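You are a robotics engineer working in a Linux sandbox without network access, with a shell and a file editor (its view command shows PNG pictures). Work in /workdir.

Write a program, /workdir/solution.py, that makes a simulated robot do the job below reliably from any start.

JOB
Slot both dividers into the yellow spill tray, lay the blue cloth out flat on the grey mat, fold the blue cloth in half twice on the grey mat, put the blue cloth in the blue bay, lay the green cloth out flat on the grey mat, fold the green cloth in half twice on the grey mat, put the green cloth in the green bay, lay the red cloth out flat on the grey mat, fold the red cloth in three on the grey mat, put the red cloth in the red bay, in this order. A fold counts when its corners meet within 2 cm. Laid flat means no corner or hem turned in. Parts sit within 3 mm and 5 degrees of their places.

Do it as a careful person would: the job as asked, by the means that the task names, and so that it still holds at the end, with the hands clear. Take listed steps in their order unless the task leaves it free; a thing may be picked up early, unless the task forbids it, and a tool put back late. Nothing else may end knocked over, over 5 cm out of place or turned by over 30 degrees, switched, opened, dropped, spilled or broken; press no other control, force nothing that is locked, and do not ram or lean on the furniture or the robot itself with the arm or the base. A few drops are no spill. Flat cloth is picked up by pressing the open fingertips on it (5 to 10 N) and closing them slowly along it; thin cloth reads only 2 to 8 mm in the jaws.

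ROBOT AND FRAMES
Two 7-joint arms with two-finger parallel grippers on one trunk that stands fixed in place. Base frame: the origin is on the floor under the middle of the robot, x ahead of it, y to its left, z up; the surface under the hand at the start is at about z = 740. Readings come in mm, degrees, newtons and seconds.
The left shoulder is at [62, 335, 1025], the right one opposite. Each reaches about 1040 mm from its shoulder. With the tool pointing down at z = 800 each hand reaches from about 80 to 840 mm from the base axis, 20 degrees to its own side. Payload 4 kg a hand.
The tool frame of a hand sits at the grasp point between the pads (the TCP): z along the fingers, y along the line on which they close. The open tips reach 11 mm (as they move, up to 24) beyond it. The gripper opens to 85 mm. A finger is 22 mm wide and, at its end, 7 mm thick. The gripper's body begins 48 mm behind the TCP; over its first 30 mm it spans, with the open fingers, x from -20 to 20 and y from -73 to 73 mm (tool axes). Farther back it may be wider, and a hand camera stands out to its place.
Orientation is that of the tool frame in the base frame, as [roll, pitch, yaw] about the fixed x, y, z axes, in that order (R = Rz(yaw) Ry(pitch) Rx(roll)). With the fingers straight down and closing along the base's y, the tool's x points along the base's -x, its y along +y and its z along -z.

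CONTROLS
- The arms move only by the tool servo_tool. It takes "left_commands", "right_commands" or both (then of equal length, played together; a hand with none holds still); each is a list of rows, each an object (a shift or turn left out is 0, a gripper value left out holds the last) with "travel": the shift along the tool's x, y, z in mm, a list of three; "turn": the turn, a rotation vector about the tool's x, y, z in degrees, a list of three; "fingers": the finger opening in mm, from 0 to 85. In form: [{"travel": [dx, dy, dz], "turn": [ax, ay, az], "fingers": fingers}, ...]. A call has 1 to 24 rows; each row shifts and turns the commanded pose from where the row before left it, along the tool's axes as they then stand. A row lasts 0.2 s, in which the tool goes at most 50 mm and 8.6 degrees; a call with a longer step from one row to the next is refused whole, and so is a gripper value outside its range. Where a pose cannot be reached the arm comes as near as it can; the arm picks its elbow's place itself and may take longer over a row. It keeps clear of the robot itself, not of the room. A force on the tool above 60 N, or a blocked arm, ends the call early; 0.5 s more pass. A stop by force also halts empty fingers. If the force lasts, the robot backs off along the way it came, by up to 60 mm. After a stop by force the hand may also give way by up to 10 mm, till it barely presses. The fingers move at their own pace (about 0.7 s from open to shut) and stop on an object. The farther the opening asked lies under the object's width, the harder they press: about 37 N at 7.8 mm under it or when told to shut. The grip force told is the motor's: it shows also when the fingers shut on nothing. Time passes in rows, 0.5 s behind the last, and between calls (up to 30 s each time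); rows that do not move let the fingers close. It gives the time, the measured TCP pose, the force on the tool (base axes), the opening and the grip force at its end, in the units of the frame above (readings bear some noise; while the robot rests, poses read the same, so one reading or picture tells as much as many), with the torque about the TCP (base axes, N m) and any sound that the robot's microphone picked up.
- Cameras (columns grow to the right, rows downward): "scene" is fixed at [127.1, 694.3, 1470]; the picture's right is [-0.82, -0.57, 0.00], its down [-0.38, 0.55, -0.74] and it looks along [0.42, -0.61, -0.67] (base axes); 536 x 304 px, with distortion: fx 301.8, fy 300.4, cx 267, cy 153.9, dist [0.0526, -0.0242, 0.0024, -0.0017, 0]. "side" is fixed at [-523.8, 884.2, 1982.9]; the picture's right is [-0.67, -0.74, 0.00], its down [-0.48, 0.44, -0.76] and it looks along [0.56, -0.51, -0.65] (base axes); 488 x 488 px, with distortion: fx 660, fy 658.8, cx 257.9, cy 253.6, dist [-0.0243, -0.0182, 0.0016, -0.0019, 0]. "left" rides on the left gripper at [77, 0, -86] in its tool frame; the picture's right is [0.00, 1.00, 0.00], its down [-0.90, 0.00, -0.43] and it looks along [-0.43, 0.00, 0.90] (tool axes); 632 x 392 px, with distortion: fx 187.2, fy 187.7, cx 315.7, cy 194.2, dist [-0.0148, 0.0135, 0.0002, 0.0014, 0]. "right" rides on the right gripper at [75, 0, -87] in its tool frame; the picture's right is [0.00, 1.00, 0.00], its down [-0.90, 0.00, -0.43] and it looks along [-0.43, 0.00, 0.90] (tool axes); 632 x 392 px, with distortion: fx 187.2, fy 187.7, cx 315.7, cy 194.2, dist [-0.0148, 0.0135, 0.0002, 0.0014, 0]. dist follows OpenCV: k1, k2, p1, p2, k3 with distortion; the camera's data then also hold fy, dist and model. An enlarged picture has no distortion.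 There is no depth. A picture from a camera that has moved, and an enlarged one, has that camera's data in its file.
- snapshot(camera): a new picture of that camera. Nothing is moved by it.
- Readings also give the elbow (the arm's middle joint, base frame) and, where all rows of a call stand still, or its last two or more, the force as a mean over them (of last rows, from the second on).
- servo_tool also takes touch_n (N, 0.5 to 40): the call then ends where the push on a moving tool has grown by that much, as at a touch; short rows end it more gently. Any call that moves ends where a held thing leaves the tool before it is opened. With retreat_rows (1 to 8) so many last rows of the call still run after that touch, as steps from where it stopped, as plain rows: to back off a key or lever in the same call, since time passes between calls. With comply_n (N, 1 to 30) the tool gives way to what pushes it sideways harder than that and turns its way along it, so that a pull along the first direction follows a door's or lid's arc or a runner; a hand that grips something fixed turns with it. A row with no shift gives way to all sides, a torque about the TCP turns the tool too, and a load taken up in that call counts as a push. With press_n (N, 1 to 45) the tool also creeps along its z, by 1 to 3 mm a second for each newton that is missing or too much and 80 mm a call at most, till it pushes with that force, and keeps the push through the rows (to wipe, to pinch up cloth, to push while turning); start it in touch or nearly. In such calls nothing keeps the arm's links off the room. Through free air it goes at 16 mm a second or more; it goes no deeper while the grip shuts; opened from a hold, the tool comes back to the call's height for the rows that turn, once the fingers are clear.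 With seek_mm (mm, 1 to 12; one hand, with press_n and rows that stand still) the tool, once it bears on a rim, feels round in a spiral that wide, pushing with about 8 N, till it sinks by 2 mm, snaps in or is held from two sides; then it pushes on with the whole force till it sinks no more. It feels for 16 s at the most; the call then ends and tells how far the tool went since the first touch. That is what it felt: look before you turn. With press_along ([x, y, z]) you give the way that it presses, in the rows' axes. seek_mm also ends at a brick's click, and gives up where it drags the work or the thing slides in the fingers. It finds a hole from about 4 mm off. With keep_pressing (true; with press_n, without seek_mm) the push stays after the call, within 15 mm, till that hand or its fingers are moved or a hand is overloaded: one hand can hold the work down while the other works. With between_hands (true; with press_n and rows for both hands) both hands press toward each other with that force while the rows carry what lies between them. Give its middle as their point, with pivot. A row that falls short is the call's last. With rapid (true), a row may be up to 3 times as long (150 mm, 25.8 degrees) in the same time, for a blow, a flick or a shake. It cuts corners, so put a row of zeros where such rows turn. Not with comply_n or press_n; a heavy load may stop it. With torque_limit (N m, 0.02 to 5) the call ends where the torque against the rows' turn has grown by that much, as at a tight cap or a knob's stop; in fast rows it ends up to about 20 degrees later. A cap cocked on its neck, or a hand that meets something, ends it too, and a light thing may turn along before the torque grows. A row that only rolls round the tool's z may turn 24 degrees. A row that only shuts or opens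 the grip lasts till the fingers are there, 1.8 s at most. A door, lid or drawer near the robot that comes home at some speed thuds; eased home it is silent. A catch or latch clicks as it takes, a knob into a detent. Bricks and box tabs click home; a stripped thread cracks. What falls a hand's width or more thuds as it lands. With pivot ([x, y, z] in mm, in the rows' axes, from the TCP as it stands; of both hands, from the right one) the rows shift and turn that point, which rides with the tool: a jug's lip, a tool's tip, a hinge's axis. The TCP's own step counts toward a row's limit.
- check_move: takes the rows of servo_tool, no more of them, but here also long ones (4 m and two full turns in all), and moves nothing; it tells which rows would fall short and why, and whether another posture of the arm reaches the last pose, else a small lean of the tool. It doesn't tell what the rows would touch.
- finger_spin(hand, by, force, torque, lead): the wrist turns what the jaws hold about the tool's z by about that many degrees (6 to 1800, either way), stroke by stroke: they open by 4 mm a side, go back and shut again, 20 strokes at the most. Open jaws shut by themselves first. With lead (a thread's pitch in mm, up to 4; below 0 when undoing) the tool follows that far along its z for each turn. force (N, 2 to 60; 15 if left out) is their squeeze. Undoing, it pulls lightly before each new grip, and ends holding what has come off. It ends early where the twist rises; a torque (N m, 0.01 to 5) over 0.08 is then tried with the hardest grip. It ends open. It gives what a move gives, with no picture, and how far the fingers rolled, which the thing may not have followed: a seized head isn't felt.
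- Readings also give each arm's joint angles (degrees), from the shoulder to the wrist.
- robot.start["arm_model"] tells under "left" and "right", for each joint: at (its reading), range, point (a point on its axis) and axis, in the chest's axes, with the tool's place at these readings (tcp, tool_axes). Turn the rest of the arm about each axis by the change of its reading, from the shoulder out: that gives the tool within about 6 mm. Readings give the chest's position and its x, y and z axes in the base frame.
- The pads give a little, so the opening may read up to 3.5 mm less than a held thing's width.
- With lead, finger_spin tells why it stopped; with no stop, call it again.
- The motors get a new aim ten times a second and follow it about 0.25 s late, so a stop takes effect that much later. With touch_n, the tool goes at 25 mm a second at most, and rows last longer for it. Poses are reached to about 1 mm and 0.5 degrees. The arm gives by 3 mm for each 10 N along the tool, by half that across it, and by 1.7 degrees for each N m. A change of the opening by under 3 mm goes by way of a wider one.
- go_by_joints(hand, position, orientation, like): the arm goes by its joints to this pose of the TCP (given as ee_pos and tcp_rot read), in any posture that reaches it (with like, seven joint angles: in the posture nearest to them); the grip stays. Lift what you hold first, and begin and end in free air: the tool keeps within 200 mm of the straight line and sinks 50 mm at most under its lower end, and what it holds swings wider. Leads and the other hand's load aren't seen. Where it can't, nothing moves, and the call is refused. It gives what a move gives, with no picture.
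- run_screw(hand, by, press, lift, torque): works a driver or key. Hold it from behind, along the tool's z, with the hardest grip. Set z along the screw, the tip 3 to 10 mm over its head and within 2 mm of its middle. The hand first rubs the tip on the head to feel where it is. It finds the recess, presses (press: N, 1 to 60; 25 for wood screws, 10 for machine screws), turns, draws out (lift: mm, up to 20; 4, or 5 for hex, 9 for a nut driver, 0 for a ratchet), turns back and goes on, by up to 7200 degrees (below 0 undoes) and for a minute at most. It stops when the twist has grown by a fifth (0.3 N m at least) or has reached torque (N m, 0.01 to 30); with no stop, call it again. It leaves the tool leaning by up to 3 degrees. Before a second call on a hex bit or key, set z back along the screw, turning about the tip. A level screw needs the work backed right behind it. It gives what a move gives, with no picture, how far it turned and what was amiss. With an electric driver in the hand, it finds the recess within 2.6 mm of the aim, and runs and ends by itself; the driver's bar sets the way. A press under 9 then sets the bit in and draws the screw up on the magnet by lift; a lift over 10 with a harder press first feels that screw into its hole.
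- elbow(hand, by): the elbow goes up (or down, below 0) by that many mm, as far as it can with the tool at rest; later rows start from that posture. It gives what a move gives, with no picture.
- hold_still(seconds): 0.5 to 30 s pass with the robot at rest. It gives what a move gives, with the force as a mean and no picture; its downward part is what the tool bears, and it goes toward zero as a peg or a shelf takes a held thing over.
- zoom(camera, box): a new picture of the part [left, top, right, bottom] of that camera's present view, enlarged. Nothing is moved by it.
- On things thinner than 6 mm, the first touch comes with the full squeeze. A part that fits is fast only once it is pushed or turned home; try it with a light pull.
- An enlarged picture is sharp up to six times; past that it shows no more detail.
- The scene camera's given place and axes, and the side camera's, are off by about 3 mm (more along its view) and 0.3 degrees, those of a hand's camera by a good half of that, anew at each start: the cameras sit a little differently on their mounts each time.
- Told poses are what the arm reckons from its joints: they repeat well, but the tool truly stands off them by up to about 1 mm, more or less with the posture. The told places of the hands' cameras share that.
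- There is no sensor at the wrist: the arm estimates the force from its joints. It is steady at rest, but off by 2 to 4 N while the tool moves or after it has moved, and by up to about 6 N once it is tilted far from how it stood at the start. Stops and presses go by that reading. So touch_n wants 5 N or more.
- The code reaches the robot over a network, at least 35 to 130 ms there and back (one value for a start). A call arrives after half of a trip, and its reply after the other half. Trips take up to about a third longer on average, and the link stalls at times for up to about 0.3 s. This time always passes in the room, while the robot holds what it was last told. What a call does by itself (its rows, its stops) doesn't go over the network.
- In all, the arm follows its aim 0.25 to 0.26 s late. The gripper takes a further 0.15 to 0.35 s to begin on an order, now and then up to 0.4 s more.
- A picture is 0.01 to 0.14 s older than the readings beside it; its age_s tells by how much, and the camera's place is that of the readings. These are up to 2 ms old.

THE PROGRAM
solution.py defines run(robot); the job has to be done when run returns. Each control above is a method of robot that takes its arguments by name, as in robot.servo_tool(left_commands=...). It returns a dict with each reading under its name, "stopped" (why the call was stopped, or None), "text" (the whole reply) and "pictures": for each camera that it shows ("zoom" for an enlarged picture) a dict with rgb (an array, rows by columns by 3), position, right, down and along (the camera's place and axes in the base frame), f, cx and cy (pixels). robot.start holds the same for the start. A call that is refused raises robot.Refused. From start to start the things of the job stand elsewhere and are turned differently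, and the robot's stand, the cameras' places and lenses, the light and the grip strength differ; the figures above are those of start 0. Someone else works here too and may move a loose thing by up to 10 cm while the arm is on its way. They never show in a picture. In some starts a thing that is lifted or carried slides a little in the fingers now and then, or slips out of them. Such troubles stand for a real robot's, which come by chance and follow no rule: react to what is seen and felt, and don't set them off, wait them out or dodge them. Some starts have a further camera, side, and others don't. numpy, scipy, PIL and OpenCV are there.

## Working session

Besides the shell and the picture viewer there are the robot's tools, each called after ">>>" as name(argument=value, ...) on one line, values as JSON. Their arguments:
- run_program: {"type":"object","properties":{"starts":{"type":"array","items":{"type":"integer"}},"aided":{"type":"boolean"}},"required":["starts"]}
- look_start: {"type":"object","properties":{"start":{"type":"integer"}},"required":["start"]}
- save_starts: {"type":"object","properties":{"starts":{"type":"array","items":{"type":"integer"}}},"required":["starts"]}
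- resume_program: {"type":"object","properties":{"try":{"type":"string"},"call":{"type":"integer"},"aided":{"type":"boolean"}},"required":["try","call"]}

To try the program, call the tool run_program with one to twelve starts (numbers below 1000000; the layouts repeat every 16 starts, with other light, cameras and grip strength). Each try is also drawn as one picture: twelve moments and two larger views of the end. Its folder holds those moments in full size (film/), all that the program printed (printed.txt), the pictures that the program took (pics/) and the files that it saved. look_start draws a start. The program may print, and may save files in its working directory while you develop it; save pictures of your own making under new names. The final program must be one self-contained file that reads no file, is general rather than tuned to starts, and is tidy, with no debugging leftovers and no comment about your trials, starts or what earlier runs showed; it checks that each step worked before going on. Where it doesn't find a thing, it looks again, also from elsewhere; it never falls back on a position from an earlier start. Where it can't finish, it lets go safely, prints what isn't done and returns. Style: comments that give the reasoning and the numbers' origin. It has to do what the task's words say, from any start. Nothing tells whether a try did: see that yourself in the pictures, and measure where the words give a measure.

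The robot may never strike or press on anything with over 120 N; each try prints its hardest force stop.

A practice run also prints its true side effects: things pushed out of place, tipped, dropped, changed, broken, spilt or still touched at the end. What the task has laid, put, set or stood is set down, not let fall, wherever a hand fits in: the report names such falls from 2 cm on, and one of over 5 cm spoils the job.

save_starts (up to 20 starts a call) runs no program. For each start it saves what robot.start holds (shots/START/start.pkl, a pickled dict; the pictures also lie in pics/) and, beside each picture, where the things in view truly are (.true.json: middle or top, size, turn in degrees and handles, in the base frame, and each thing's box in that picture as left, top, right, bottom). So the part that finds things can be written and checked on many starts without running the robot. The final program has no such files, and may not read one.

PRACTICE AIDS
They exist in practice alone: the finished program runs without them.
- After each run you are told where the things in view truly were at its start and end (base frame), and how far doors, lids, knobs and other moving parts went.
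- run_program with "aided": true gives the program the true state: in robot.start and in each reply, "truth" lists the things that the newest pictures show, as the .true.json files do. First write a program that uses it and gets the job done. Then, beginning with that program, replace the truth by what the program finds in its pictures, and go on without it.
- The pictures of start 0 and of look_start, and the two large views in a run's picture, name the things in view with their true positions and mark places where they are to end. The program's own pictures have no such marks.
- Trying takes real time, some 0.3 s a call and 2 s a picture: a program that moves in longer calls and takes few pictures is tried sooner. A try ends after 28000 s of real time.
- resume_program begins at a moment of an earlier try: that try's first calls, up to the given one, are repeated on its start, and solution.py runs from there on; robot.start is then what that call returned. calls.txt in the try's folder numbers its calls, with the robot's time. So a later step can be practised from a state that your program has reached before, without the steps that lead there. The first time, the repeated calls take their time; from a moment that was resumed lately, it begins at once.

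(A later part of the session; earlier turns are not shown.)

```bash
cd /workdir; cat dev/d_cloth.py | sed -n 1,420p
```

```text
# ---------------------------------------------------------------- handling cloth

P = dict(tries=8, stow_bite=38., bite=30., tilt=3., tilt2=4.5, force=7., slant=50., lay_slant=15., slack=8.,
         open=26., sweep=20., arc=(62., 62.), tip=12., halve_side=20., brush=75., brush2=50., ops=14,
         low=3., apex2=0.95, behind=70., stop=16., open2=16., width1=34., slant2=45., over=6., over3=-6., bite2=32., part=98., side2=16., tilt_end=10., far=18., near=16., scrape=1, shift=0.)

PLEAT = 16.  # So much cloth goes into each side of a pleat in the jaws.

# Where a pose is out of reach: (a lean away from the shoulder, less of the slant asked for), in degrees; the least first.
EASINGS = sorted(itertools.product((0, 8, -8, 16, -16, 24, -24), (0, 10, 20, 35)), key=lambda e: abs(e[0]) + e[1])


def tip_pose(point, z, rot):
    """The pose with the shut fingertips over the point and their lowest edge at height z."""
    return vec(point, z + 11 * abs(rot[2, 0]) + 7 * abs(rot[2, 1])) - TIP * rot[:, 2], rot


class Grip:
    """A pinch: the open jaws come down with their middle at `first` and shut at `point`, along
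    `inward`. With a tilt, the finger on the side away from `inward` is the lower one."""

    def __init__(self, first, point, inward, width, tilt=0., lean_cost=0.5, z=MAT_TOP):
        self.first, self.point, self.inward, self.width, self.tilt, self.z = first, point, inward, width, tilt, z
        self.lean_cost, self.slant_cost, self.scrapes = lean_cost, 0., False
        # The openings that tell of a good hold. Empty jaws read 0.1 mm or less, a pleat of one layer 1.5 to 3.
        self.gaps = 0.5, 20

    def pose(self, rot, opening):
        """The hand's pose at this opening, if `rot` is its orientation at the full width. The tilt grows as
        the jaws close, so that the outer finger stays on the table and no hem slips through under it."""
        more = min(self.tilt * (self.width + 7) / (opening + 7), max(P['tilt_end'], self.tilt)) - self.tilt
        rot = tipped(more * self.scrapes, heading(self.inward)) @ rot
        return vec(self.point + (self.first - self.point) * opening / self.width, 0) - TIP * rot[:, 2], rot


def pleat(point, across, width=42., **options):
    """A pinch with both fingers on the cloth."""
    return Grip(point, point, across, width, **options)


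def hem_grip(edge, inward, pinned=False, bite=None, lean_cost=0.5, tilt=None):
    """A pinch square to an edge, with the outer finger on the table beside it. The plain one draws
    the top layer toward the edge. In the pinned one the inner finger stays put while the outer
    one shoves all layers into the jaws, and the rest of the cloth lies still."""
    bite = bite or P['bite']
    first = edge + (bite - 8) / 2 * inward
    return Grip(first, edge + bite * inward if pinned else first, inward, bite + 8, tilt or (P['tilt'] if pinned else 2.), lean_cost=lean_cost)


class Cloth:
    def __init__(self, rig, room, colour):
        self.rig, self.room, self.colour, self.size = rig, room, colour, vec(CLOTHS[colour])
        self.mat = room.mat
        self.place, self.ahead = None, np.zeros(2)
        self.missed = []

    # -- looking

    def view(self, place, radius, height):
        """The outline, if the cloth lies about there and is wholly in view."""
        rig = self.rig
        for _ in range(3):
            centre = vec(place, MAT_TOP + height)
            self.room.present('left', rig.view_pose('left', centre, 400, 0))
            shape = find_cloth(rig.close_up('left', ring(centre, radius, MAT_TOP)), self.colour, centre, self.mat, self.room.over_tray)
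            if shape is None:
                break
            self.place = place = (shape.outline.min(0) + shape.outline.max(0)) / 2
            if shape.whole:
                return shape
            radius = max(radius + 40, 195)
        return None

    def look(self, radius=195., height=1.):
        known = [] if self.place is None else [self.place]
        spots = self.room.search(lambda pic: spot_cloth(pic, self.colour, self.room.over_tray), self.mat + vec(150, 230))
        for place in itertools.chain(known, spots):
            shape = self.view(place, radius, height)
            if shape is not None:
                return shape
        raise Trouble('the %s cloth is not to be seen' % self.colour)

    # -- planning and doing one move of the cloth

    def ways(self, hand, grip, track):
        """All ways in which the hand can take the grip and follow the track of (place, height over
        the mat, swing about the vertical[, slant of the fingers, its heading]): a list of (cost, poses, bodies)."""
        rig, chain, found = self.rig, self.rig.chain[hand], []
        # At the pinch the hand leans only about the closing line, so that both fingers touch.
        for side, lean in itertools.product((90, -90), (0, 8, -8, 16, -16, 24, -24, 32, -32)):
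            spin = heading(grip.inward) + side
            rot = tipped(grip.tilt, heading(grip.inward)) @ hand_down(spin, lean, spin)
            poses, cost, swung = [tip_pose(grip.point, grip.z, rot)], grip.lean_cost * abs(lean), 0
            postures = [self.room.posture(hand, poses[0])]
            for xy, height, swing, *slant in track:
                if postures[-1] is None:
                    break
                degrees, toward = slant or (0, 0)
                turned = turn_about(UP, swing) @ rot
                for extra, short in EASINGS:
                    if short <= degrees:
                        pose = tip_pose(xy, MAT_TOP + height, tipped(extra, rig.outward(hand, xy)) @ tipped(degrees - short, toward) @ turned)
                        posture = self.room.posture(hand, pose)
                        if posture is not None:
                            break
                # The wrist must not have to go round the other way, which would wring the cloth.
                wrung = abs(rig.tilt_and_spin(hand, *pose)[3] - rig.tilt_and_spin(hand, *poses[-1])[3] - swing + swung) > 120
                poses.append(pose)
                postures.append(None if wrung else posture)
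                cost, swung = cost + 0.15 * abs(extra) + grip.slant_cost * short, swing
            if postures[-1] is not None:
                # With its wrist nearly straight the arm swings its elbow out, and on the right there is a wall.
                cost += 4 * (hand == 'right') * max(max(32 - q[5], 0) * (q[0] < 15) for q, _, _ in postures)
                found.append((cost, poses, [chain.body(pose, posture) for pose, posture in zip(poses, postures)]))
        return sorted(found, key=lambda way: way[0])

    def plan(self, choices):
        """The best of the choices, each (cost, {hand: (grip, track)}, anything), as
        ({hand: (grip, poses)}, anything); or None."""
        best, least = None, np.inf
        for cost, jobs, note in sorted(choices, key=lambda c: c[0]):
            if cost >= least:
                break
            options = list(itertools.takewhile(bool, (self.ways(h, *job) for h, job in jobs.items())))
            for ways in itertools.product(*options) if len(options) == len(jobs) else ():
                total = cost + sum(w[0] for w in ways)
                if total >= least:
                    continue
                room = min(map(clearance, ways[0][2], ways[1][2])) if len(ways) == 2 else 50
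                total += max(30 - room, 0)
                if room > 15 and total < least:
                    best, least = ({h: (jobs[h][0], w[1]) for h, w in zip(jobs, ways)}, note), total
        return best

    def work_jaws(self, jobs, start, end):
        """With the fingertips pressed on the cloth, go from one share of the grips' widths to another."""
        rig = self.rig
        # The push must have built up before the fingers begin to move.
        rig.play({h: [{'fingers': start * grip.width}] * 8 for h, (grip, _) in jobs.items()}, press_n=P['force'])
        for _ in range(4):
            count = max(int(max(abs(end * grip.width - rig.gap(h)) for h, (grip, _) in jobs.items()) // 4), 1)
            rows = {}
            for h, (grip, poses) in jobs.items():
                openings = np.linspace(min(rig.gap(h), grip.width), end * grip.width, count + 1)
                steps = rows_through([grip.pose(poses[0][1], w) for w in openings])
                rows[h] = [dict(row, fingers=float(w)) for row, w in zip(steps, openings[1:])] * any(
                    norm(g.first - g.point) for g, _ in jobs.values()) + [{'fingers': end * grip.width}]
            # A call may end early where cloth slips about between the fingers.
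            if not rig.play(rows, press_n=P['force']):
                return

    def pinch(self, jobs):
        """Tells whether all hands have a hold."""
        rig = self.rig
        firsts = {h: (poses[0][0] + vec(grip.first - grip.point, 1), poses[0][1]) for h, (grip, poses) in jobs.items()}
        failed = list(jobs)
        if self.room.approach(firsts, {h: grip.width for h, (grip, _) in jobs.items()}):
            self.work_jaws(jobs, 1., 0.)
            failed = [h for h, (grip, _) in jobs.items() if not grip.gaps[0] < rig.gap(h) < grip.gaps[1]]
            if not failed:
                self.missed = []
                return True
            # Opened on the cloth, the fingers draw the pleat out again.
            self.work_jaws(jobs, 0., 0.85)
        self.missed += [jobs[h][0].point for h in failed]
        rig.move({h: (rig.pos(h) + 70 * UP, None) for h in jobs})
        return False

    def carry(self, jobs, step, first=1, last=None):
        """Follow the tracks to their ends even if a hand loses its hold, so that nothing is let fall."""
        self.rig.follow({h: poses[first:last] for h, (_, poses) in jobs.items()}, step)

    @staticmethod
    def landing(hem, ahead, swing, layers, slant):
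        """The stages of a track that put a held hem down at `hem`; see set_down."""
        low, end, (behind, high) = 1.7 * layers + 3, hem - 2 * PLEAT * ahead, P['arc']
        return [(end, low, swing), (end + P['sweep'] * ahead, low, swing)] + [
            (hem - (P['tip'] + s) * ahead, low + z, swing, lean, heading(-ahead)) for s, z, lean in (
                (0.4 * behind, 0.6 * high, 0.5 * P['slant']), (behind, high, P['slant']), (0.3 * behind, 0.45 * high, slant), (0, 0, slant))]

    def set_down(self, jobs):
        """The pinch has doubled the hem over, and the cloth keeps that crease. So the jaws open, stand the
        flap up, take it anew, bend it the other way and put it down."""
        rig = self.rig
        rig.set_fingers(jobs, P['open'])
        self.carry(jobs, 7, -5, -4)
        rig.set_fingers(jobs, 0)
        # Bent by one hand alone, the hem would draw the cloth askew.
        self.carry(jobs, 25, -4 if all(rig.gap(h) > 0.5 for h in jobs) else -1)
        self.withdraw(jobs)

    def withdraw(self, jobs, opening=14):
        """Open a little and draw the fingers back along themselves, then up."""
        rig = self.rig
        rig.set_fingers(jobs, opening)
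        rig.move({h: (rig.pos(h) - 28 * rig.rot(h)[:, 2], None) for h in jobs}, step=25)
        rig.move({h: (rig.pos(h) + 60 * UP, None) for h in jobs}, step=25, fingers=40)

    # -- laying out

    def drag_out(self, grip):
        """Lift the cloth by a corner till it hangs free, and trail it across the mat."""
        x, choices = np.clip(self.mat[0], 400, 450), []
        for turned, (hand, side) in itertools.product((0, 30, -30, 60, -60), (('left', 1), ('right', -1))):
            grip_ = pleat(grip.point, along(heading(grip.inward) + turned), z=grip.z)
            swing = wrap(90 - heading(grip_.inward), 180)
            path = ((330, norm(self.size)), (30, 90), (-100, 8)) if side > 0 else ((-150, norm(self.size) + 10), (90, 100), (220, 8))
            track = [(grip.point, 330 if self.room.over_tray(grip.point) else 150, 0)] + [(vec(x, self.mat[1] + y), z, swing) for y, z in path]
            choices.append((abs(turned) / 2 + 40 * (side < 0), {hand: (grip_, track)}, -side * Y))
        plan = self.plan(choices)
        if plan and self.pinch(plan[0]):
            self.carry(plan[0], 45)
            self.withdraw(plan[0], 36)
            self.place, self.ahead = self.mat + 60 * Y, plan[1]
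        return plan is not None

    def stretch(self, jobs, most):
        """Move the hands apart till the cloth is taut between them. Returns their spacing."""
        rig = self.rig
        a, b = ((rig.pos(h) + TIP * rig.rot(h)[:, 2])[:2] for h in jobs)
        out = dict(zip(jobs, (unit(a - b), unit(b - a))))
        # The force reads up to 4 N off while the arm moves.
        rig.move({h: (rig.pos(h) + vec(out[h], 0) * (most - norm(a - b)) / 2, None) for h in jobs}, step=4, touch_n=6)
        a, b = ((rig.pos(h) + TIP * rig.rot(h)[:, 2])[:2] for h in jobs)
        return norm(a - b) - P['slack']

    def lay(self, grips, spacing, hem):
        """Lift the cloth by two grips, the first at a corner and the second some `spacing` mm away along the
        cloth, and trail it onto the mat. `hem` is the length of the hem if they are at its ends and it lies straight.
        The cloth is turned over by this, so that the pinched hem ends on top."""
        choices, chord = [], grips[1].point - grips[0].point
        inward = normal(unit(chord)) * (1 if normal(chord) @ (grips[0].inward + grips[1].inward) > 0 else -1)
        crosswise = spacing > self.size.max()
        for (ahead, cost), order, turns in itertools.product(((X, 0), (-X, 8), (-Y, -4)), (HANDS, HANDS[::-1]), (0, 1)):
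            swing = wrap(heading(ahead) - heading(inward))
            swing -= turns * 360 * np.sign(swing)
            # The mat is longer along y, and so the cloth is to lie.
            wide, deep = self.size[::-1] if ahead[0] else self.size
            if abs(swing) > 190 or (hem and hem != wide) or (crosswise and ahead[1]):
                continue
            onward = turn_about(UP, swing)[:2, :2] @ unit(chord)
            middle = self.mat + 40 * crosswise * Y - max(wide - 28 - spacing, 0) * (not hem) / 2 * onward
            deep = norm(self.size) / 2 + 25 if crosswise else deep
            hang = (deep if hem or crosswise else np.hypot(self.size.max(), self.size.max() - spacing)) - 25
            start = middle - (deep / 2 + (55 if ahead[0] > 0 else 25 if ahead[0] else 110)) * ahead
            jobs, centre = {}, grips[0].point + chord / 2
            for h, grip, side in zip(order, grips, (-0.5, 0.5)):
                turn = swing + wrap(heading(inward) - heading(grip.inward)) * (not crosswise)
                line, end = side * spacing * onward, middle + deep / 2 * ahead
                # Half way to the mat, the hem has made half of its swing.
                jobs[h] = grip, [(grip.point, 140, 0), ((centre + start) / 2 + turn_about(UP, swing / 2)[:2, :2] @ (side * chord), hang + 30, turn / 2),
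                                 (start + side * norm(chord) * onward, hang + 30, turn), (start + line + 20 * ahead, hang - 5, turn),
                                 (end + line - 100 * ahead, 50, turn), (end + line - 60 * ahead, 20, turn)
                                 ] + self.landing(end + line, ahead, turn, 1, P['lay_slant'])[:1 if crosswise else None]
                grip.slant_cost = 0.15
            choices.append((0.1 * abs(swing) + cost, jobs, (ahead, onward)))
        plan = self.plan(choices)
        if plan and self.pinch(plan[0]):
            jobs, (self.ahead, onward) = plan
            self.carry(jobs, 42, 1, 4)
            if not hem:
                more = self.stretch(jobs, min(spacing + 110, norm(self.size))) - spacing
                # The hand on the tray's side keeps clear of it.
                shift = max(more - 30, 0) / 2 * Y * abs(onward[1])
                jobs = {h: (grip, [(pos + vec(side * more * onward + shift, 0), rot) for pos, rot in poses])
                        for side, (h, (grip, poses)) in zip((-0.5, 0.5), jobs.items())}
            self.carry(jobs, 42, 4, 8)
            self.withdraw(jobs, 36) if crosswise else self.set_down(jobs)
            self.place = self.mat
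        return plan is not None

    def hem_length(self, length):
        return self.size[np.abs(self.size - length).argmin()]

    def offers(self, shape, top_only):
        """The ways to take hold that the outline offers, best first: (merit, grips, spacing, hem). With
        top_only both fingers stand on the cloth, so that a hem is parted from what lies under it."""
        found, count = [], len(shape.outline)

        def grip_at(index):
            edge, inward = shape.outline[index % count], shape.inward[index % count]
            return pleat(edge + 21 * inward, inward, 34) if top_only else hem_grip(edge, inward)

        if shape.area > 0.85 * self.size.prod():
            for k in range(4):
                a, b = shape.quad[k], shape.quad[(k + 1) % 4]
                e, hem = unit(b - a), self.hem_length(shape.sides[k] + 6)
                beside = np.abs((shape.outline - a) @ normal(e)) < 5
                flaws = shape.missing[k] + shape.missing[(k + 1) % 4] + abs(shape.sides[k] - hem) + 100 * np.mean(shape.shadow[beside])
                points = [shape.outline[np.linalg.norm(shape.outline - p, axis=1).argmin()] for p in (a + 15 * e, b - 15 * e)]
                found.append((400 - 4 * flaws, [hem_grip(p, normal(e)) for p in points], norm(points[0] - points[1]), hem))
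        # A long straight side is likely a hem if it casts little shadow, ends at a right angle, and hung lowest and so lies hindmost.
        for start, length, angles in shape.straights():
            side = shape.span(start, 0, length)
            ends = [15 + 35 / np.tan(np.radians(np.clip(angle, 35, 90))) for angle in angles]
            grips = [grip_at(start + int(ends[0])), grip_at(start + length - int(ends[1]))][::1 if abs(angles[0] - 90) < abs(angles[1] - 90) else -1]
            trust = (0.85 + 0.25 * shape.inward[side].mean(0) @ self.ahead) / (1 + (np.mean(shape.shadow[side]) / 0.16) ** 2)
            trust /= 1 + (np.abs(vec(angles) - 90).min() / 25) ** 2
            spacing = norm(grips[1].point - grips[0].point)
            if 115 < spacing and length < self.size.max() + 12:
                found.append((trust * (spacing - 40), grips, spacing, None))
        # Any two corners of the cloth's own will do, whatever lies between them.
        rear = (shape.outline @ self.ahead).min() + 25 * norm(self.ahead)
        own = [1 / (1 + (c['doubt'] * (0.6 if c['tip'] @ self.ahead < rear else 0.85)) ** 3) for c in shape.corners]
        for (corner, trust), (other, other_trust) in itertools.permutations(zip(shape.corners, own), 2):
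            grips, length = [grip_at(corner['index'] + 14), grip_at(other['index'] - 14)], (other['index'] - corner['index']) % count
            apart, hem = norm(grips[1].point - grips[0].point), self.hem_length(length + 6)
            if length < count / 2 and 110 < apart < self.size.max() - 20:
                straight = abs(length - hem) < 20 and apart > hem - 42
                found.append((trust * other_trust * (300 if straight else 200), grips,
                              apart if straight else max(apart, self.size.min() - 28), hem if straight else None))
        # The two ends of a long narrow shape are opposite corners; hung by them, the cloth opens to a triangle.
        points = shape.outline[::4]
        a, b = (points[i] for i in divmod(int(np.linalg.norm(points[:, None] - points, axis=2).argmax()), len(points)))
        if norm(b - a) > 0.6 * norm(self.size):
            ends = [(p, unit(points[np.linalg.norm(points - p, axis=1) < 45].mean(0) - p)) for p in (a, b)]
            found.append((70 if shape.area < 0.48 * self.size.prod() else 30, [pleat(p + 18 * inward, inward) for p, inward in ends], norm(self.size) - 40, None))
        for corner, trust in zip(shape.corners, own):
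            inward = unit(corner['sides'][1] + corner['sides'][-1])
            found.append((45 * trust, [pleat(corner['tip'] + 18 * inward, inward)], None, None))
        return sorted(found, key=lambda f: -f[0] * 0.3 ** sum(norm(g.point - p) < 15 for g in f[1] for p in self.missed))

    def on_mat(self, shape):
        return (np.abs(shape.outline - self.mat) < MAT / 2 + 4).all()

    def is_spread(self, shape):
        """A hem that is turned in takes 16 mm or more off a side."""
        due = min((self.size[[0, 1, 0, 1]], self.size[[1, 0, 1, 0]]), key=lambda sides: norm(sides - shape.sides))
        return np.abs(shape.sides - due).max() < 15 and shape.area > 0.9 * self.size.prod() and self.on_mat(shape)

    def is_flat(self, shape):
        """A corner that is turned in leaves a gap of 11 mm or more."""
        return self.is_spread(shape) and shape.missing.max() < 9 and shape.area > 0.925 * self.size.prod()

    def smooth_corner(self, shape, corner):
        """A corner that is turned in on top is opened by one finger, while the other holds the cloth down behind it."""
        turned_in = shape.nearest(corner) - corner
        inward, width = unit(turned_in), max(2 * norm(turned_in) + 8, 32)
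        point = corner + (width + 7) * inward
        grip = Grip(point - width / 2 * inward, point, inward, width, -0.7)
        plan = self.plan([(5 * (h == 'right'), {h: (grip, [])}, h) for h in HANDS])
        if plan and self.room.approach({plan[1]: (plan[0][plan[1]][1][0][0] + 2 * UP, plan[0][plan[1]][1][0][1])}, 0):
            self.work_jaws(plan[0], 0., 1.)
            self.rig.move({plan[1]: (self.rig.pos(plan[1]) + 60 * UP, None)}, step=30)

    def lay_flat(self):
        area, stalls, smoothed = 0, 0, False
        for _ in range(P['ops']):
            shape = self.look()
            ears = shape.quad[(shape.missing > 7) & (shape.missing < 36)]
            if len(ears) and self.is_spread(shape) and not smoothed:
                for corner in ears:
                    self.smooth_corner(shape, corner)
                smoothed = True
                continue
            smoothed = False
            if self.is_flat(shape):
                return shape
            # A cloth that comes no further open has been held by two layers.
            stalls = stalls + 1 if 0.4 < shape.area / self.size.prod() < 0.8 and shape.area < 1.08 * area else 0
            area = shape.area
            for _, grips, spacing, hem in self.offers(shape, stalls % 2 == 1):
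                if self.lay(grips, spacing, hem) if spacing else self.drag_out(*grips):
                    break
        raise Trouble('the %s cloth does not lie flat' % self.colour)

    # -- folding

    def fits(self, shape, side, least, most):
        """Whether the outline is a rectangle on the mat within these sizes, along the edge that faces `side` and square to it."""
        extent = shape.extent(side)
        return (extent > least).all() and (extent < most).all() and shape.area > 0.86 * extent.prod() and self.on_mat(shape)

    def drape(self, choices):
        """Fold without touching a corner: lift the cloth by two pleats on the line of the fold, so that both parts hang
        down, and trail them onto the mat; the hinder part ends on top. Each choice is (cost, the two grips, the
        swing about the vertical, where their middle ends, the way of trailing, the lengths that hang, longest first)."""
        plans = []
        for (cost, grips, swing, end, ahead, hangs), order in itertools.product(choices, (HANDS, HANDS[::-1])):
            # Each hem brushes along for a good way before more cloth comes down, or a curled one would be tucked under.
            slant = 30 if ahead[1] else 8
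            stages = [(0, 6, slant), (0.2 * hangs[-1] + 5, 0.25 * hangs[-1] + 4, slant)]
            for hang in hangs[::-1]:
                run = stages[-1][0] + 0.8 * hang - stages[-1][1]
                stages += [(run + 10, 0.8 * hang, 0), (run + 10 + (P['brush'] if hang == hangs[0] else P['brush2']), 0.95 * hang, 0)]
            stages.append((stages[-1][0] + 10, hangs[0] + 30, 0))
            middle, jobs = (grips[0].point + grips[1].point) / 2, {}
            for h, grip in zip(order, grips):
                line = end + turn_about(UP, swing)[:2, :2] @ (grip.point - middle)
                jobs[h] = grip, [(grip.point, hangs[0] + 30, 0)] + [(line - s * ahead, z, swing, slant, heading(-ahead)) for s, z, slant in stages[::-1]]
                grip.slant_cost = 0.1
            plans.append((cost + 0.1 * abs(swing), jobs, (ahead, end - (hangs[0] / 2 - 10) * ahead)))
        plan = self.plan(plans)
        if plan is None or not self.pinch(plan[0]):
            return False
        jobs, (self.ahead, self.place) = plan
        self.carry(jobs, 25)
        self.withdraw(jobs)
        return True

    def first_fold(self, shape, side, part, crease, ahead):
        """The choice for drape that folds so many mm at the edge facing `side` onto the rest, with the crease ending at `crease`."""
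        a, b, c, d = shape.edge(side)
        e, depth = unit(b + c - a - d), norm(c + d - a - b) / 2
        length = self.hem_length(depth)
        # What the outline lacks of the cloth's length is in the hem that was last held, which curls up.
        inset = length / 2 - part - (length - depth) / 2 * normal(e) @ self.ahead
        middle, reach = (a + b + c + d) / 4 - inset * normal(e), norm(b + c - a - d) / 4 - P['halve_side']
        grips = [pleat(middle + sign * reach * e, normal(e), P['width1']) for sign in (-1, 1)]
        hangs = sorted({part - PLEAT, length - part - PLEAT}, reverse=True)
        return grips, wrap(heading(ahead) - heading(normal(e))), crease - PLEAT * ahead, ahead, hangs

    def turn_over(self, shape, side, layers):
        """Take the hem that faces `side` over to the opposite edge, as one turns a page. Of a
        halved cloth (which makes 4 layers) it is the two far corners that have to meet."""
        a, b, c, d = shape.tips(side)
        e, halved = unit(b - a), layers == 4
        start, goal = max((a, d), (b, c), key=lambda pair: pair[0] @ X) if halved else ((a + b) / 2, (c + d) / 2)
```

```bash
cd /workdir; cat dev/d_cloth.py | sed -n 420,700p
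```

```text
        start, goal = max((a, d), (b, c), key=lambda pair: pair[0] @ X) if halved else ((a + b) / 2, (c + d) / 2)
        ahead, reach = unit(goal - start), norm(goal - start)
        swing, jobs, low = 2 * wrap(heading(ahead) - heading(normal(e))), [], 1.7 * layers + P['low']
        behind = min(P['behind'], 0.28 * reach)
        for corner, way in sorted(((a, e), (b, -e)), key=lambda end: end[0] @ X):
            # The nearer end of a halved cloth is its crease; at the farther one the two layers lie loose.
            loose = not halved or len(jobs) == 1
            hem = shape.nearest(corner + (P['side2'] if not halved else P['far'] if loose else P['near']) * way)
            target = hem + (reach - 2 * (hem - start) @ ahead + (P['over'] if halved else P['over3'])) * ahead + halved * P['shift'] * X
            # Of two layers, a leaning finger lets the lower hem slip through; at the crease that does no harm.
            scrapes = halved and loose and P['scrape']
            grip = hem_grip(hem, normal(e), True, *((P['bite2'], 3 if loose else 0.5, 3. if scrapes else P['tilt2']) if halved else ()))
            grip.gaps, grip.slant_cost, grip.scrapes, track = (0.5, 12), 0.4 if loose else 0.1, scrapes, []
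            for angle, slant in ((20, 0), (65, 0), (110, 0.4), (150, 1), (175, 1)):
                x, z = (reach / 2 - 2 * PLEAT) * along(180 - angle)
                share = 0.5 + x / reach
                track.append((hem + share * (target - hem), max(P['apex2'] * z, low), swing * share, slant * P['slant2'], heading(-ahead)))
            target = target - (halved and loose) * (P['far'] - 14) * way
            ironing = [(track[-1][0] + 20 * ahead, 52, swing, 15, heading(-ahead))] + [
                (target - s * ahead, z, swing) for s, z in ((behind, 45), (behind, low), (P['stop'], low))]
            jobs.append((grip, track + (track[-1:] * 4 + ironing if jobs else ironing + ironing[-1:] * 4)))
        plan = self.plan([(0, dict(zip(order, jobs)), order) for order in (HANDS, HANDS[::-1])])
        if plan is None or not self.pinch(plan[0]):
            return False
        jobs, order = plan
        self.carry(jobs, 25, 1, 6)
        # The page slides on the cloth below at the least touch, so one hand holds it while the other irons.
        for h, first in zip(order, (6, 10)):
            self.iron(h, jobs[h][1][first:first + 4])
        self.rig.move({h: (self.rig.pos(h) + 60 * UP, None) for h in jobs}, step=25)
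        self.place = (c + d) / 2 - reach / 4 * ahead
        return True

    def iron(self, hand, poses):
        """The pinch has doubled the hem over. A finger sweeps it open from behind, and both press it flat and stay on it."""
        rig = self.rig
        rig.set_fingers([hand], P['open2'])
        rig.move({hand: (rig.pos(hand) - 28 * rig.rot(hand)[:, 2], None)}, step=25)
        rig.move({hand: poses[:3]}, step=30, fingers=25)
        rig.move({hand: poses[3]}, step=8)
        rig.set_fingers([hand], *[25] * 6, press_n=5, keep_pressing=True)

    def open_out(self, shape, side):
        """Undo a fold: lift the top layer by its hem, which lies along the edge that faces `side`, and lay the cloth anew."""
        a, b = shape.edge(side)[:2]
        e = unit(b - a)
        grips = [pleat(p + 30 * normal(e), normal(e), 36) for p in (a + 20 * e, b - 20 * e)]
        if abs(norm(b - a) - self.size[0]) < 20:
            self.lay(grips, norm(b - a) - 40, self.size[0])

    def is_halved(self, shape):
        return self.fits(shape, X, (252, 122), (266, 136))

    def is_quartered(self, shape):
        return self.fits(shape, X, (118, 118), (141, 137)) and shape.extent(X).sum() < 274 and shape.roughness(Y) < 0.1

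    def fold_in_four(self, shape):
        half = self.size[0] / 2
        # For the second fold the hands stand close together. They do so best with the open edge's middle at y = 50, and at
        # x = 470 or, on a mat that lies far enough to the left, up to 530; within that, the packet is to be in line with its bay.
        in_line = self.room.in_tray(self.room.labels[self.colour])[0] + half / 2
        best = vec(np.clip(in_line, 470, 530 if self.mat[1] > 0 else 470), 50)
        crease = np.clip(best, self.mat - (5, 24), self.mat + (130, 24)) - half * X
        if not self.drape([(0, *self.first_fold(shape, side, half, crease, -X)) for side in (X, Y, -Y)]):
            return None
        for _ in range(4):
            shape = self.look(170, 2.5)
            if not self.is_halved(shape):
                break
            if self.turn_over(shape, -Y, 4):
                shape = self.look(170, 6)
                if self.is_quartered(shape):
                    return shape
                top = shape.tips(X)[1]
                self.drag_out(pleat(top + 35 * unit(shape.centre - top), unit(shape.centre - top)))
                return None
        self.open_out(shape, X)
        return None

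    def fold_in_three(self, shape):
        """Like a letter: one third is laid in, and the other over it."""
        # The right hand cannot lean as the last move needs beyond y = 200, so the fold goes to the left only on a mat that lies far to the right.
        ways = ((20 * (self.mat[1] > 35), self.mat + 150 * Y, Y), (10, self.mat - 85 * Y, -Y))
        ends = [side for side in (X, -X, Y, -Y) if shape.extent(side)[0] < shape.extent(side)[1]]
        if not self.drape([(cost, *self.first_fold(shape, side, P['part'], *way)) for side in ends for cost, *way in ways]):
            return None
        for _ in range(4):
            shape = self.look(180, 1.5)
            if not self.fits(shape, Y, (250, 191), (267, 214)):
                break
            if self.turn_over(shape, -self.ahead, 3):
                shape = self.look(170, 4)
                if self.fits(shape, Y, (250, 92), (269, 113)):
                    return shape
                self.open_out(shape, self.ahead)
                break
        return None

    # -- stowing

    def slide_in(self, shape):
        """The choices for drawing the packet by the middle of its crease over the tray's wall into the bay behind it."""
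        room, (edge, e), depth = self.room, shape.middle_of_edge(-Y), shape.extent(-Y)[1]
        grip = hem_grip(edge, normal(e), pinned=True, bite=P['stow_bite'], lean_cost=1)
        (x, y), wall = room.labels[self.colour], TRAY[1] / 2
        end, swing = y - depth / 2 + 2 * PLEAT, wrap(room.tray[2] + 90 - heading(grip.inward))
        track = [(grip.point, 12, 0)] + [(room.in_tray(vec(x, y)), z, swing) for y, z in (
            (wall + 45, 40), (wall + 10, 52), (wall - 40, 52), (end - 6, 42), (end - 6, 20), (end, 12))]
        return [(0, {'right': (grip, track)}, None)]

    def lower_in(self, shape):
        """The choices for lifting the strip by one end and trailing it along its bay, the same side up."""
        choices, bay = [], self.room.in_tray(self.room.labels[self.colour])
        for side, way in itertools.product((X, -X), (1, -1)):
            (edge, e), length, ahead = shape.middle_of_edge(side), shape.extent(side)[1], way * along(self.room.tray[2])
            inward = normal(e)
            grip = hem_grip(edge, inward, pinned=True, bite=P['stow_bite'], lean_cost=3)
            hang, floor, swing = length - 2 * PLEAT, FLOOR - MAT_TOP, wrap(heading(ahead) - heading(-inward))
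            end, tail = bay + (length / 2 - 2 * PLEAT + 5) * ahead, bay - (length / 2 + 8) * ahead
            track = [(grip.point + 0.3 * hang * inward, 0.7 * hang, 0), (grip.point + 0.8 * hang * inward, hang + 65, 0),
                     (tail, hang + 65, swing), (tail, floor + hang + 5, swing)]
            track += [(end - hang * s * ahead, floor + 8 + hang * z, swing) for s, z in ((0.75, 0.85), (0.3, 0.4), (0, 0))]
            choices.append((0.1 * abs(swing), {'right': (grip, track)}, None))
        return choices

    def deliver(self, choices):
        plan = self.plan(choices)
        if plan is None or not self.pinch(plan[0]):
            return False
        self.carry(plan[0], 25)
        self.rig.set_fingers(plan[0], 30)
        self.rig.move({'right': (self.rig.pos('right') + 90 * UP, None)}, step=30)
        return True

    def seen_in_bay(self):
        rig, room = self.rig, self.room
        centre = vec(room.in_tray(room.labels[self.colour]), FLOOR + 6)
        room.present('right', rig.view_pose('right', centre, 360, 0))
        return find_cloth(rig.close_up('right', ring(centre, 170, FLOOR)), self.colour, centre, self.mat)

    def put_away(self):
        square = self.size[0] == self.size[1]
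        for _ in range(P['tries']):
            shape = (self.fold_in_four if square else self.fold_in_three)(self.lay_flat())
            for _ in range(3 * bool(shape)):
                if self.deliver((self.slide_in if square else self.lower_in)(shape)):
                    return self.seen_in_bay()
                shape = self.look(170, 5)
        raise Trouble('the %s cloth is not folded' % self.colour)
```

```bash
cd /workdir; cat dev/a_core.py
```

```text
import itertools
import math

import numpy as np
import cv2
from scipy import ndimage, optimize
from scipy.spatial.transform import Rotation

HANDS = ('left', 'right')
X, Y, UP = np.array([1., 0.]), np.array([0., 1.]), np.array([0., 0., 1.])
TABLE = 740.
MAT, MAT_TOP = np.array([300., 330.]), TABLE + 1
TRAY, FLOOR, RIM = np.array([346., 308.]), TABLE + 4, TABLE + 34
THICK, HIGH = 4., 40.
CLOTHS = {'blue': (260, 260), 'green': (260, 260), 'red': (260, 300)}
TIP = 24.  # The shut fingertips end this far beyond the TCP.


class Trouble(Exception):
    """A step has failed; the text tells which."""


# ---------------------------------------------------------------- geometry

def vec(*parts):
    return np.concatenate([np.atleast_1d(p) for p in parts], dtype=float)


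def unit(v):
    return np.asarray(v, float) / max(norm(v), 1e-9)


def norm(v):
    return math.hypot(*v)


def heading(v):
    return math.degrees(math.atan2(v[1], v[0]))


def along(degrees):
    return np.array([math.cos(math.radians(degrees)), math.sin(math.radians(degrees))])


def normal(v):
    return np.array([-v[1], v[0]], float)


def arc(cosine):
    return math.degrees(math.acos(min(max(cosine, -1), 1)))


def wrap(degrees, period=360.):
    return (degrees + period / 2) % period - period / 2


def turn_about(axis, degrees):
    return cv2.Rodrigues(unit(axis) * np.radians(degrees))[0]


def tipped(lean, toward):
    """The turn that tips downward fingers by `lean` degrees toward the heading `toward`."""
    return turn_about((*along(toward - 90), 0), lean)


def hand_down(camera_side, lean=0., toward=0.):
    """Fingers down, with the hand camera (the tool's x) on the side of the given heading."""
    return tipped(lean, toward) @ turn_about(UP, camera_side) @ np.diag([1., -1., -1.])


def ring(centre, radius, z):
    return np.array([vec(centre[:2] + radius * along(a), z) for a in range(0, 360, 15)])


# ---------------------------------------------------------------- cameras

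def project(pic, points):
    """Pixels of base-frame points; points behind the camera land far outside the picture."""
    d = np.asarray(points, float) - pic['position']
    depth = np.maximum(d @ pic['along'], 1e-3)
    x, y = np.clip(d @ pic['right'] / depth, -3, 3), np.clip(d @ pic['down'] / depth, -3, 3)
    if pic.get('dist') is not None:
        k1, k2, p1, p2, k3 = pic['dist']
        r2 = x * x + y * y
        gain = 1 + np.minimum(r2, 4) * (k1 + np.minimum(r2, 4) * (k2 + np.minimum(r2, 4) * k3))
        x, y = (x * gain + 2 * p1 * x * y + p2 * (r2 + 2 * x * x),
                y * gain + p1 * (r2 + 2 * y * y) + 2 * p2 * x * y)
    return np.stack([pic['f'] * x + pic['cx'], pic.get('fy', pic['f']) * y + pic['cy']], -1)


def sample(pic, points, image=None):
    """The picture's values at base-frame points (a grid of them), and which of them are in view."""
    image = pic['rgb'] if image is None else image
    uv = project(pic, points).astype(np.float32)
    seen = (uv[..., 0] >= 0) & (uv[..., 0] <= image.shape[1] - 1) & (uv[..., 1] >= 0) & (uv[..., 1] <= image.shape[0] - 1)
    return cv2.remap(image, uv[..., 0], uv[..., 1], cv2.INTER_LINEAR, borderMode=cv2.BORDER_REPLICATE), seen


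class Plan:
    """A picture redrawn as a map of the level plane at height z: columns along x, rows along y."""

    def __init__(self, pic, low, high, z, cell):
        self.pic, self.low, self.z, self.cell = pic, vec(low), z, cell
        x, y = np.meshgrid(np.arange(low[0], high[0], cell), np.arange(low[1], high[1], cell))
        self.xy = np.stack([x, y], -1)
        self.rgb, self.seen = sample(pic, np.dstack([x, y, np.full_like(x, z)]))

    def map(self, image):
        """An image that was made from the picture, redrawn likewise."""
        return sample(self.pic, np.dstack([self.xy, np.full(self.seen.shape, self.z)]), image)[0]

    def to_mm(self, pixels):
        return self.low + np.asarray(pixels, float) * self.cell

    def to_px(self, points):
        return (np.asarray(points, float)[..., :2] - self.low) / self.cell


# ---------------------------------------------------------------- arms

class Chain:
    """An arm with its elbow straight up, by the lengths in robot.start, to choose poses that it reaches with ease."""

    def __init__(self, start, hand):
        model = start['arm_model'][hand]
        points, axes, tcp = np.array(model['point']), np.array(model['axis']), vec(model['tcp'])
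        self.shoulder = vec(points[0][:2], points[1][2]) + start['chest position']
        links = np.diff([points[1], points[3], points[5], tcp], axis=0)
        self.lengths = np.linalg.norm(links, axis=1)
        # The two arms count their rolling joints in opposite senses.
        self.senses = np.sign([axes[0][2], 1, 1, 1, axes[4] @ links[1], 1, axes[6] @ links[2]])

    def posture(self, pos, rot):
        """(joint angles, elbow, wrist) at a pose, or None if it is out of easy reach."""
        upper, fore, hand = self.lengths
        wrist = pos - hand * rot[:, 2]
        span = wrist - self.shoulder
        bend = arc((span @ span - upper ** 2 - fore ** 2) / (2 * upper * fore))
        lift = heading((span[2], norm(span[:2]))) - heading(upper * X + fore * along(bend))
        (x, y), (c, s) = along(heading(span)), along(lift + bend)
        rest = np.array([[c * x, c * y, -s], [-y, x, 0], [s * x, s * y, c]]) @ rot * (-1, -1, 1)
        joints = self.senses * (heading(span), lift, 0, bend, heading(rest[:, 2]), arc(rest[2, 2]), heading((-rest[2, 0], rest[2, 1])))
        # Some ten degrees inside the ranges, and clear of a straight elbow or wrist, where the arm swings about.
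        if 20 < joints[3] < 138 and abs(joints[4]) < 120 and 16 < joints[5] < 110 and abs(joints[6]) < 166:
            return joints, self.shoulder + upper * along(lift)[[1, 1, 0]] * (x, y, 1), wrist
        return None

    def body(self, pose, posture):
        """The arm, hand and camera, as spheres (x, y, z, radius)."""
        (pos, rot), (_, elbow, wrist) = pose, posture
        links = np.vstack([np.linspace(self.shoulder, elbow, 8), np.linspace(elbow, wrist, 6), np.linspace(wrist, pos - 142 * rot[:, 2], 4)])
        hand = np.array([[0, 0, 5, 18], [0, 30, -40, 24], [0, -30, -40, 24], [0, 0, -90, 42], [76, 25, -100, 28], [76, -25, -100, 28]])
        return np.vstack([np.c_[links, np.full(len(links), 45)], np.c_[pos + hand[:, :3] @ rot.T, hand[:, 3]]])


def clearance(a, b):
    return float((np.linalg.norm(a[:, None, :3] - b[:, :3], axis=2) - a[:, 3:] - b[:, 3]).min())


def rows_through(poses):
    """The rows of servo_tool that lead from each pose to the next."""
    return [{'travel': (r0.T @ (p1 - p0)).tolist(), 'turn': Rotation.from_matrix(r0.T @ r1).as_rotvec(degrees=True).tolist()}
            for (p0, r0), (p1, r1) in zip(poses, poses[1:])]


class Rig:
    """The robot, moved by poses in the base frame."""

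    def __init__(self, robot):
        self.robot, self.reply = robot, robot.start
        self.chain = {h: Chain(robot.start, h) for h in HANDS}
        self.mount = {}
        self.trim = {h: np.zeros(3) for h in HANDS}  # How far each camera truly sits from its told place, in tool axes.
        for h in HANDS:
            pic, rot = robot.start['pictures'][h], self.rot(h)
            self.mount[h] = dict(pic, position=rot.T @ (pic['position'] - self.pos(h)),
                                 **{k: rot.T @ pic[k] for k in ('right', 'down', 'along')})

    def call(self, control, **arguments):
        reply = getattr(self.robot, control)(**arguments)
        if 'left_ee_pos' in reply:
            self.reply = reply
        return reply

    def pos(self, hand):
        return vec(self.reply[hand + '_ee_pos'])

    def rot(self, hand):
        return Rotation.from_euler('xyz', self.reply[hand + '_tcp_rot'], degrees=True).as_matrix()

    def gap(self, hand):
        return self.reply[hand + '_finger_gap']

    def force(self, hand):
        return vec(self.reply[hand + '_contact_force'])

    def outward(self, hand, point):
        """Heading from the shoulder to the point. With the camera on that side the wrist roll is mid-range."""
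        return heading(point[:2] - self.chain[hand].shoulder[:2])

    def reaches(self, hand, pos, rot):
        return self.chain[hand].posture(pos, rot) is not None

    def reset_posture(self, hand, pos, rot):
        try:
            self.call('go_by_joints', hand=hand, position=pos.tolist(), like=self.chain[hand].posture(pos, rot)[0].tolist(),
                      orientation=Rotation.from_matrix(rot).as_euler('xyz', degrees=True).tolist())
        except self.robot.Refused:
            self.move({hand: (pos, rot)})

    def tilt_and_spin(self, hand, pos, rot):
        """An orientation as a tilt of the fingers and a spin about the vertical. The spin is counted
        round the middle of the wrist's range, so that a turn never passes the wrist's end stop."""
        axis = vec(-normal(rot[:, 2]), 0)
        tilt = unit(axis) * np.arctan2(norm(axis), -rot[2, 2])
        spin = heading(rot[:, 0] @ cv2.Rodrigues(tilt)[0])
        middle = self.outward(hand, pos - 300 * rot[:, 2])
        return vec(tilt, middle + wrap(spin - middle))

    def move(self, ways, step=48., fingers=None, **options):
        """Move one hand or both together through lists of poses (position, orientation; None keeps
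        it), at most `step` mm a row. Returns why the move was stopped, or None."""
        ways = {h: w if isinstance(w, list) else [w] for h, w in ways.items()}
        states = {h: [vec(self.pos(h), self.tilt_and_spin(h, self.pos(h), self.rot(h)))] for h in ways}
        for k in range(max(len(w) for w in ways.values())):
            goals, count = {}, 1
            for h, way in ways.items():
                pos, rot = way[min(k, len(way) - 1)]
                last = states[h][-1]
                goals[h] = vec(last[:3] if pos is None else pos,
                               last[3:] if rot is None else self.tilt_and_spin(h, last[:3] if pos is None else pos, rot))
                change = goals[h] - last
                # A row may turn 8.6 degrees.
                turn = np.hypot(np.degrees(norm(change[3:6])), change[6])
                count = max(count, int(np.ceil(norm(change[:3]) / step - 1e-6)), int(np.ceil(turn / 8.)))
            for h in ways:
                states[h] += list(np.linspace(states[h][-1], goals[h], count + 1)[1:])
        rows = {}
        for h, track in states.items():
            rows[h] = rows_through([(s[:3], Rotation.from_rotvec(s[3:6]).as_matrix() @ hand_down(s[6])) for s in track])
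            opening = fingers.get(h) if isinstance(fingers, dict) else fingers
            if opening is not None:
                rows[h][0]['fingers'] = float(opening)
        return self.play(rows, **options)

    def follow(self, ways, step):
        """Like move, but after a stop the hands go on from the leg on which they stand."""
        for _ in range(3):
            hand = next(iter(ways))
            points = np.array([self.pos(hand)] + [pos for pos, _ in ways[hand]])
            stopped = self.move(ways, step)
            if not stopped or 'arm on' in stopped:
                return
            detours = (np.linalg.norm(points[:-1] - self.pos(hand), axis=1) + np.linalg.norm(points[1:] - self.pos(hand), axis=1)
                       - np.linalg.norm(np.diff(points, axis=0), axis=1))
            ways = {h: way[int(detours.argmin()):] for h, way in ways.items()}

    def play(self, rows, **options):
        for first in range(0, len(next(iter(rows.values()))), 24):
            self.call('servo_tool', **{h + '_commands': r[first:first + 24] for h, r in rows.items()}, **options)
            if self.reply['stopped']:
                return self.reply['stopped']
        return None

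    def set_fingers(self, hands, *openings, **options):
        return self.play({h: [{'fingers': float(w)} for w in openings] for h in hands}, **options)

    def camera(self, hand, pos=None, rot=None):
        """The hand camera's data with the tool at the given pose, or as it stands."""
        pos, rot = (self.pos(hand), self.rot(hand)) if pos is None else (pos, rot)
        mount = self.mount[hand]
        return dict(mount, position=pos + rot @ mount['position'], **{k: rot @ mount[k] for k in ('right', 'down', 'along')})

    def wide_view(self, hand):
        """The part of the hand camera's picture that lies above the fingers."""
        pic = self.call('snapshot', camera=hand)['pictures'][hand]
        return dict(pic, rgb=pic['rgb'][:int(pic['cy']) + 8])

    def close_up(self, hand, points):
        """An enlarged picture of the hand's camera that takes in the points."""
        cam = self.camera(hand)
        size = vec(cam['rgb'].shape[1::-1])
        uv = project(cam, points)
        # An enlargement is sharp up to six times.
        half = np.minimum(np.maximum(np.ptp(uv, axis=0), size / 6), size) / 2
        middle = np.clip((uv.min(0) + uv.max(0)) / 2, half, size - half)
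        box = np.round(vec(middle - half, middle + half)).astype(int).tolist()
        pic = self.call('zoom', camera=hand, box=box)['pictures']['zoom']
        return dict(pic, position=pic['position'] + self.rot(hand) @ self.trim[hand])

    def view_pose(self, hand, point, distance, camera_side=None):
        """A pose that shows the point clear of the fingers, as nearly from above as the reach allows."""
        out = self.outward(hand, point)
        for lean in (0, 8, 16, 24, 32, 40, 48):
            rot = hand_down(out if camera_side is None else camera_side, lean, out)
            # Above the fingers the picture spans from 0.37 ahead of the tool's z to 0.59 behind it, per unit of distance.
            pos = point - rot @ (distance * unit([-0.11, 0, 1]) + self.mount[hand]['position'])
            if self.reaches(hand, pos, rot):
                return pos, rot
        raise Trouble('no view of a thing at %s' % np.round(point))

    def side_view(self, hand, point, toward, elevation, distance):
        """A pose that shows the point from the side, looking along the heading `toward`."""
        sight = vec(np.cos(np.radians(elevation)) * along(toward), -np.sin(np.radians(elevation)))
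        for side, lean in ((toward, 95), (toward, 85), (toward, 75), (toward + 180, 60), (toward + 180, 70)):
            rot = hand_down(side, lean - elevation, toward)
            pos = point - distance * sight - rot @ self.mount[hand]['position']
            if self.reaches(hand, pos, rot):
                return pos, rot
        raise Trouble('no view of a thing at %s' % np.round(point))
```

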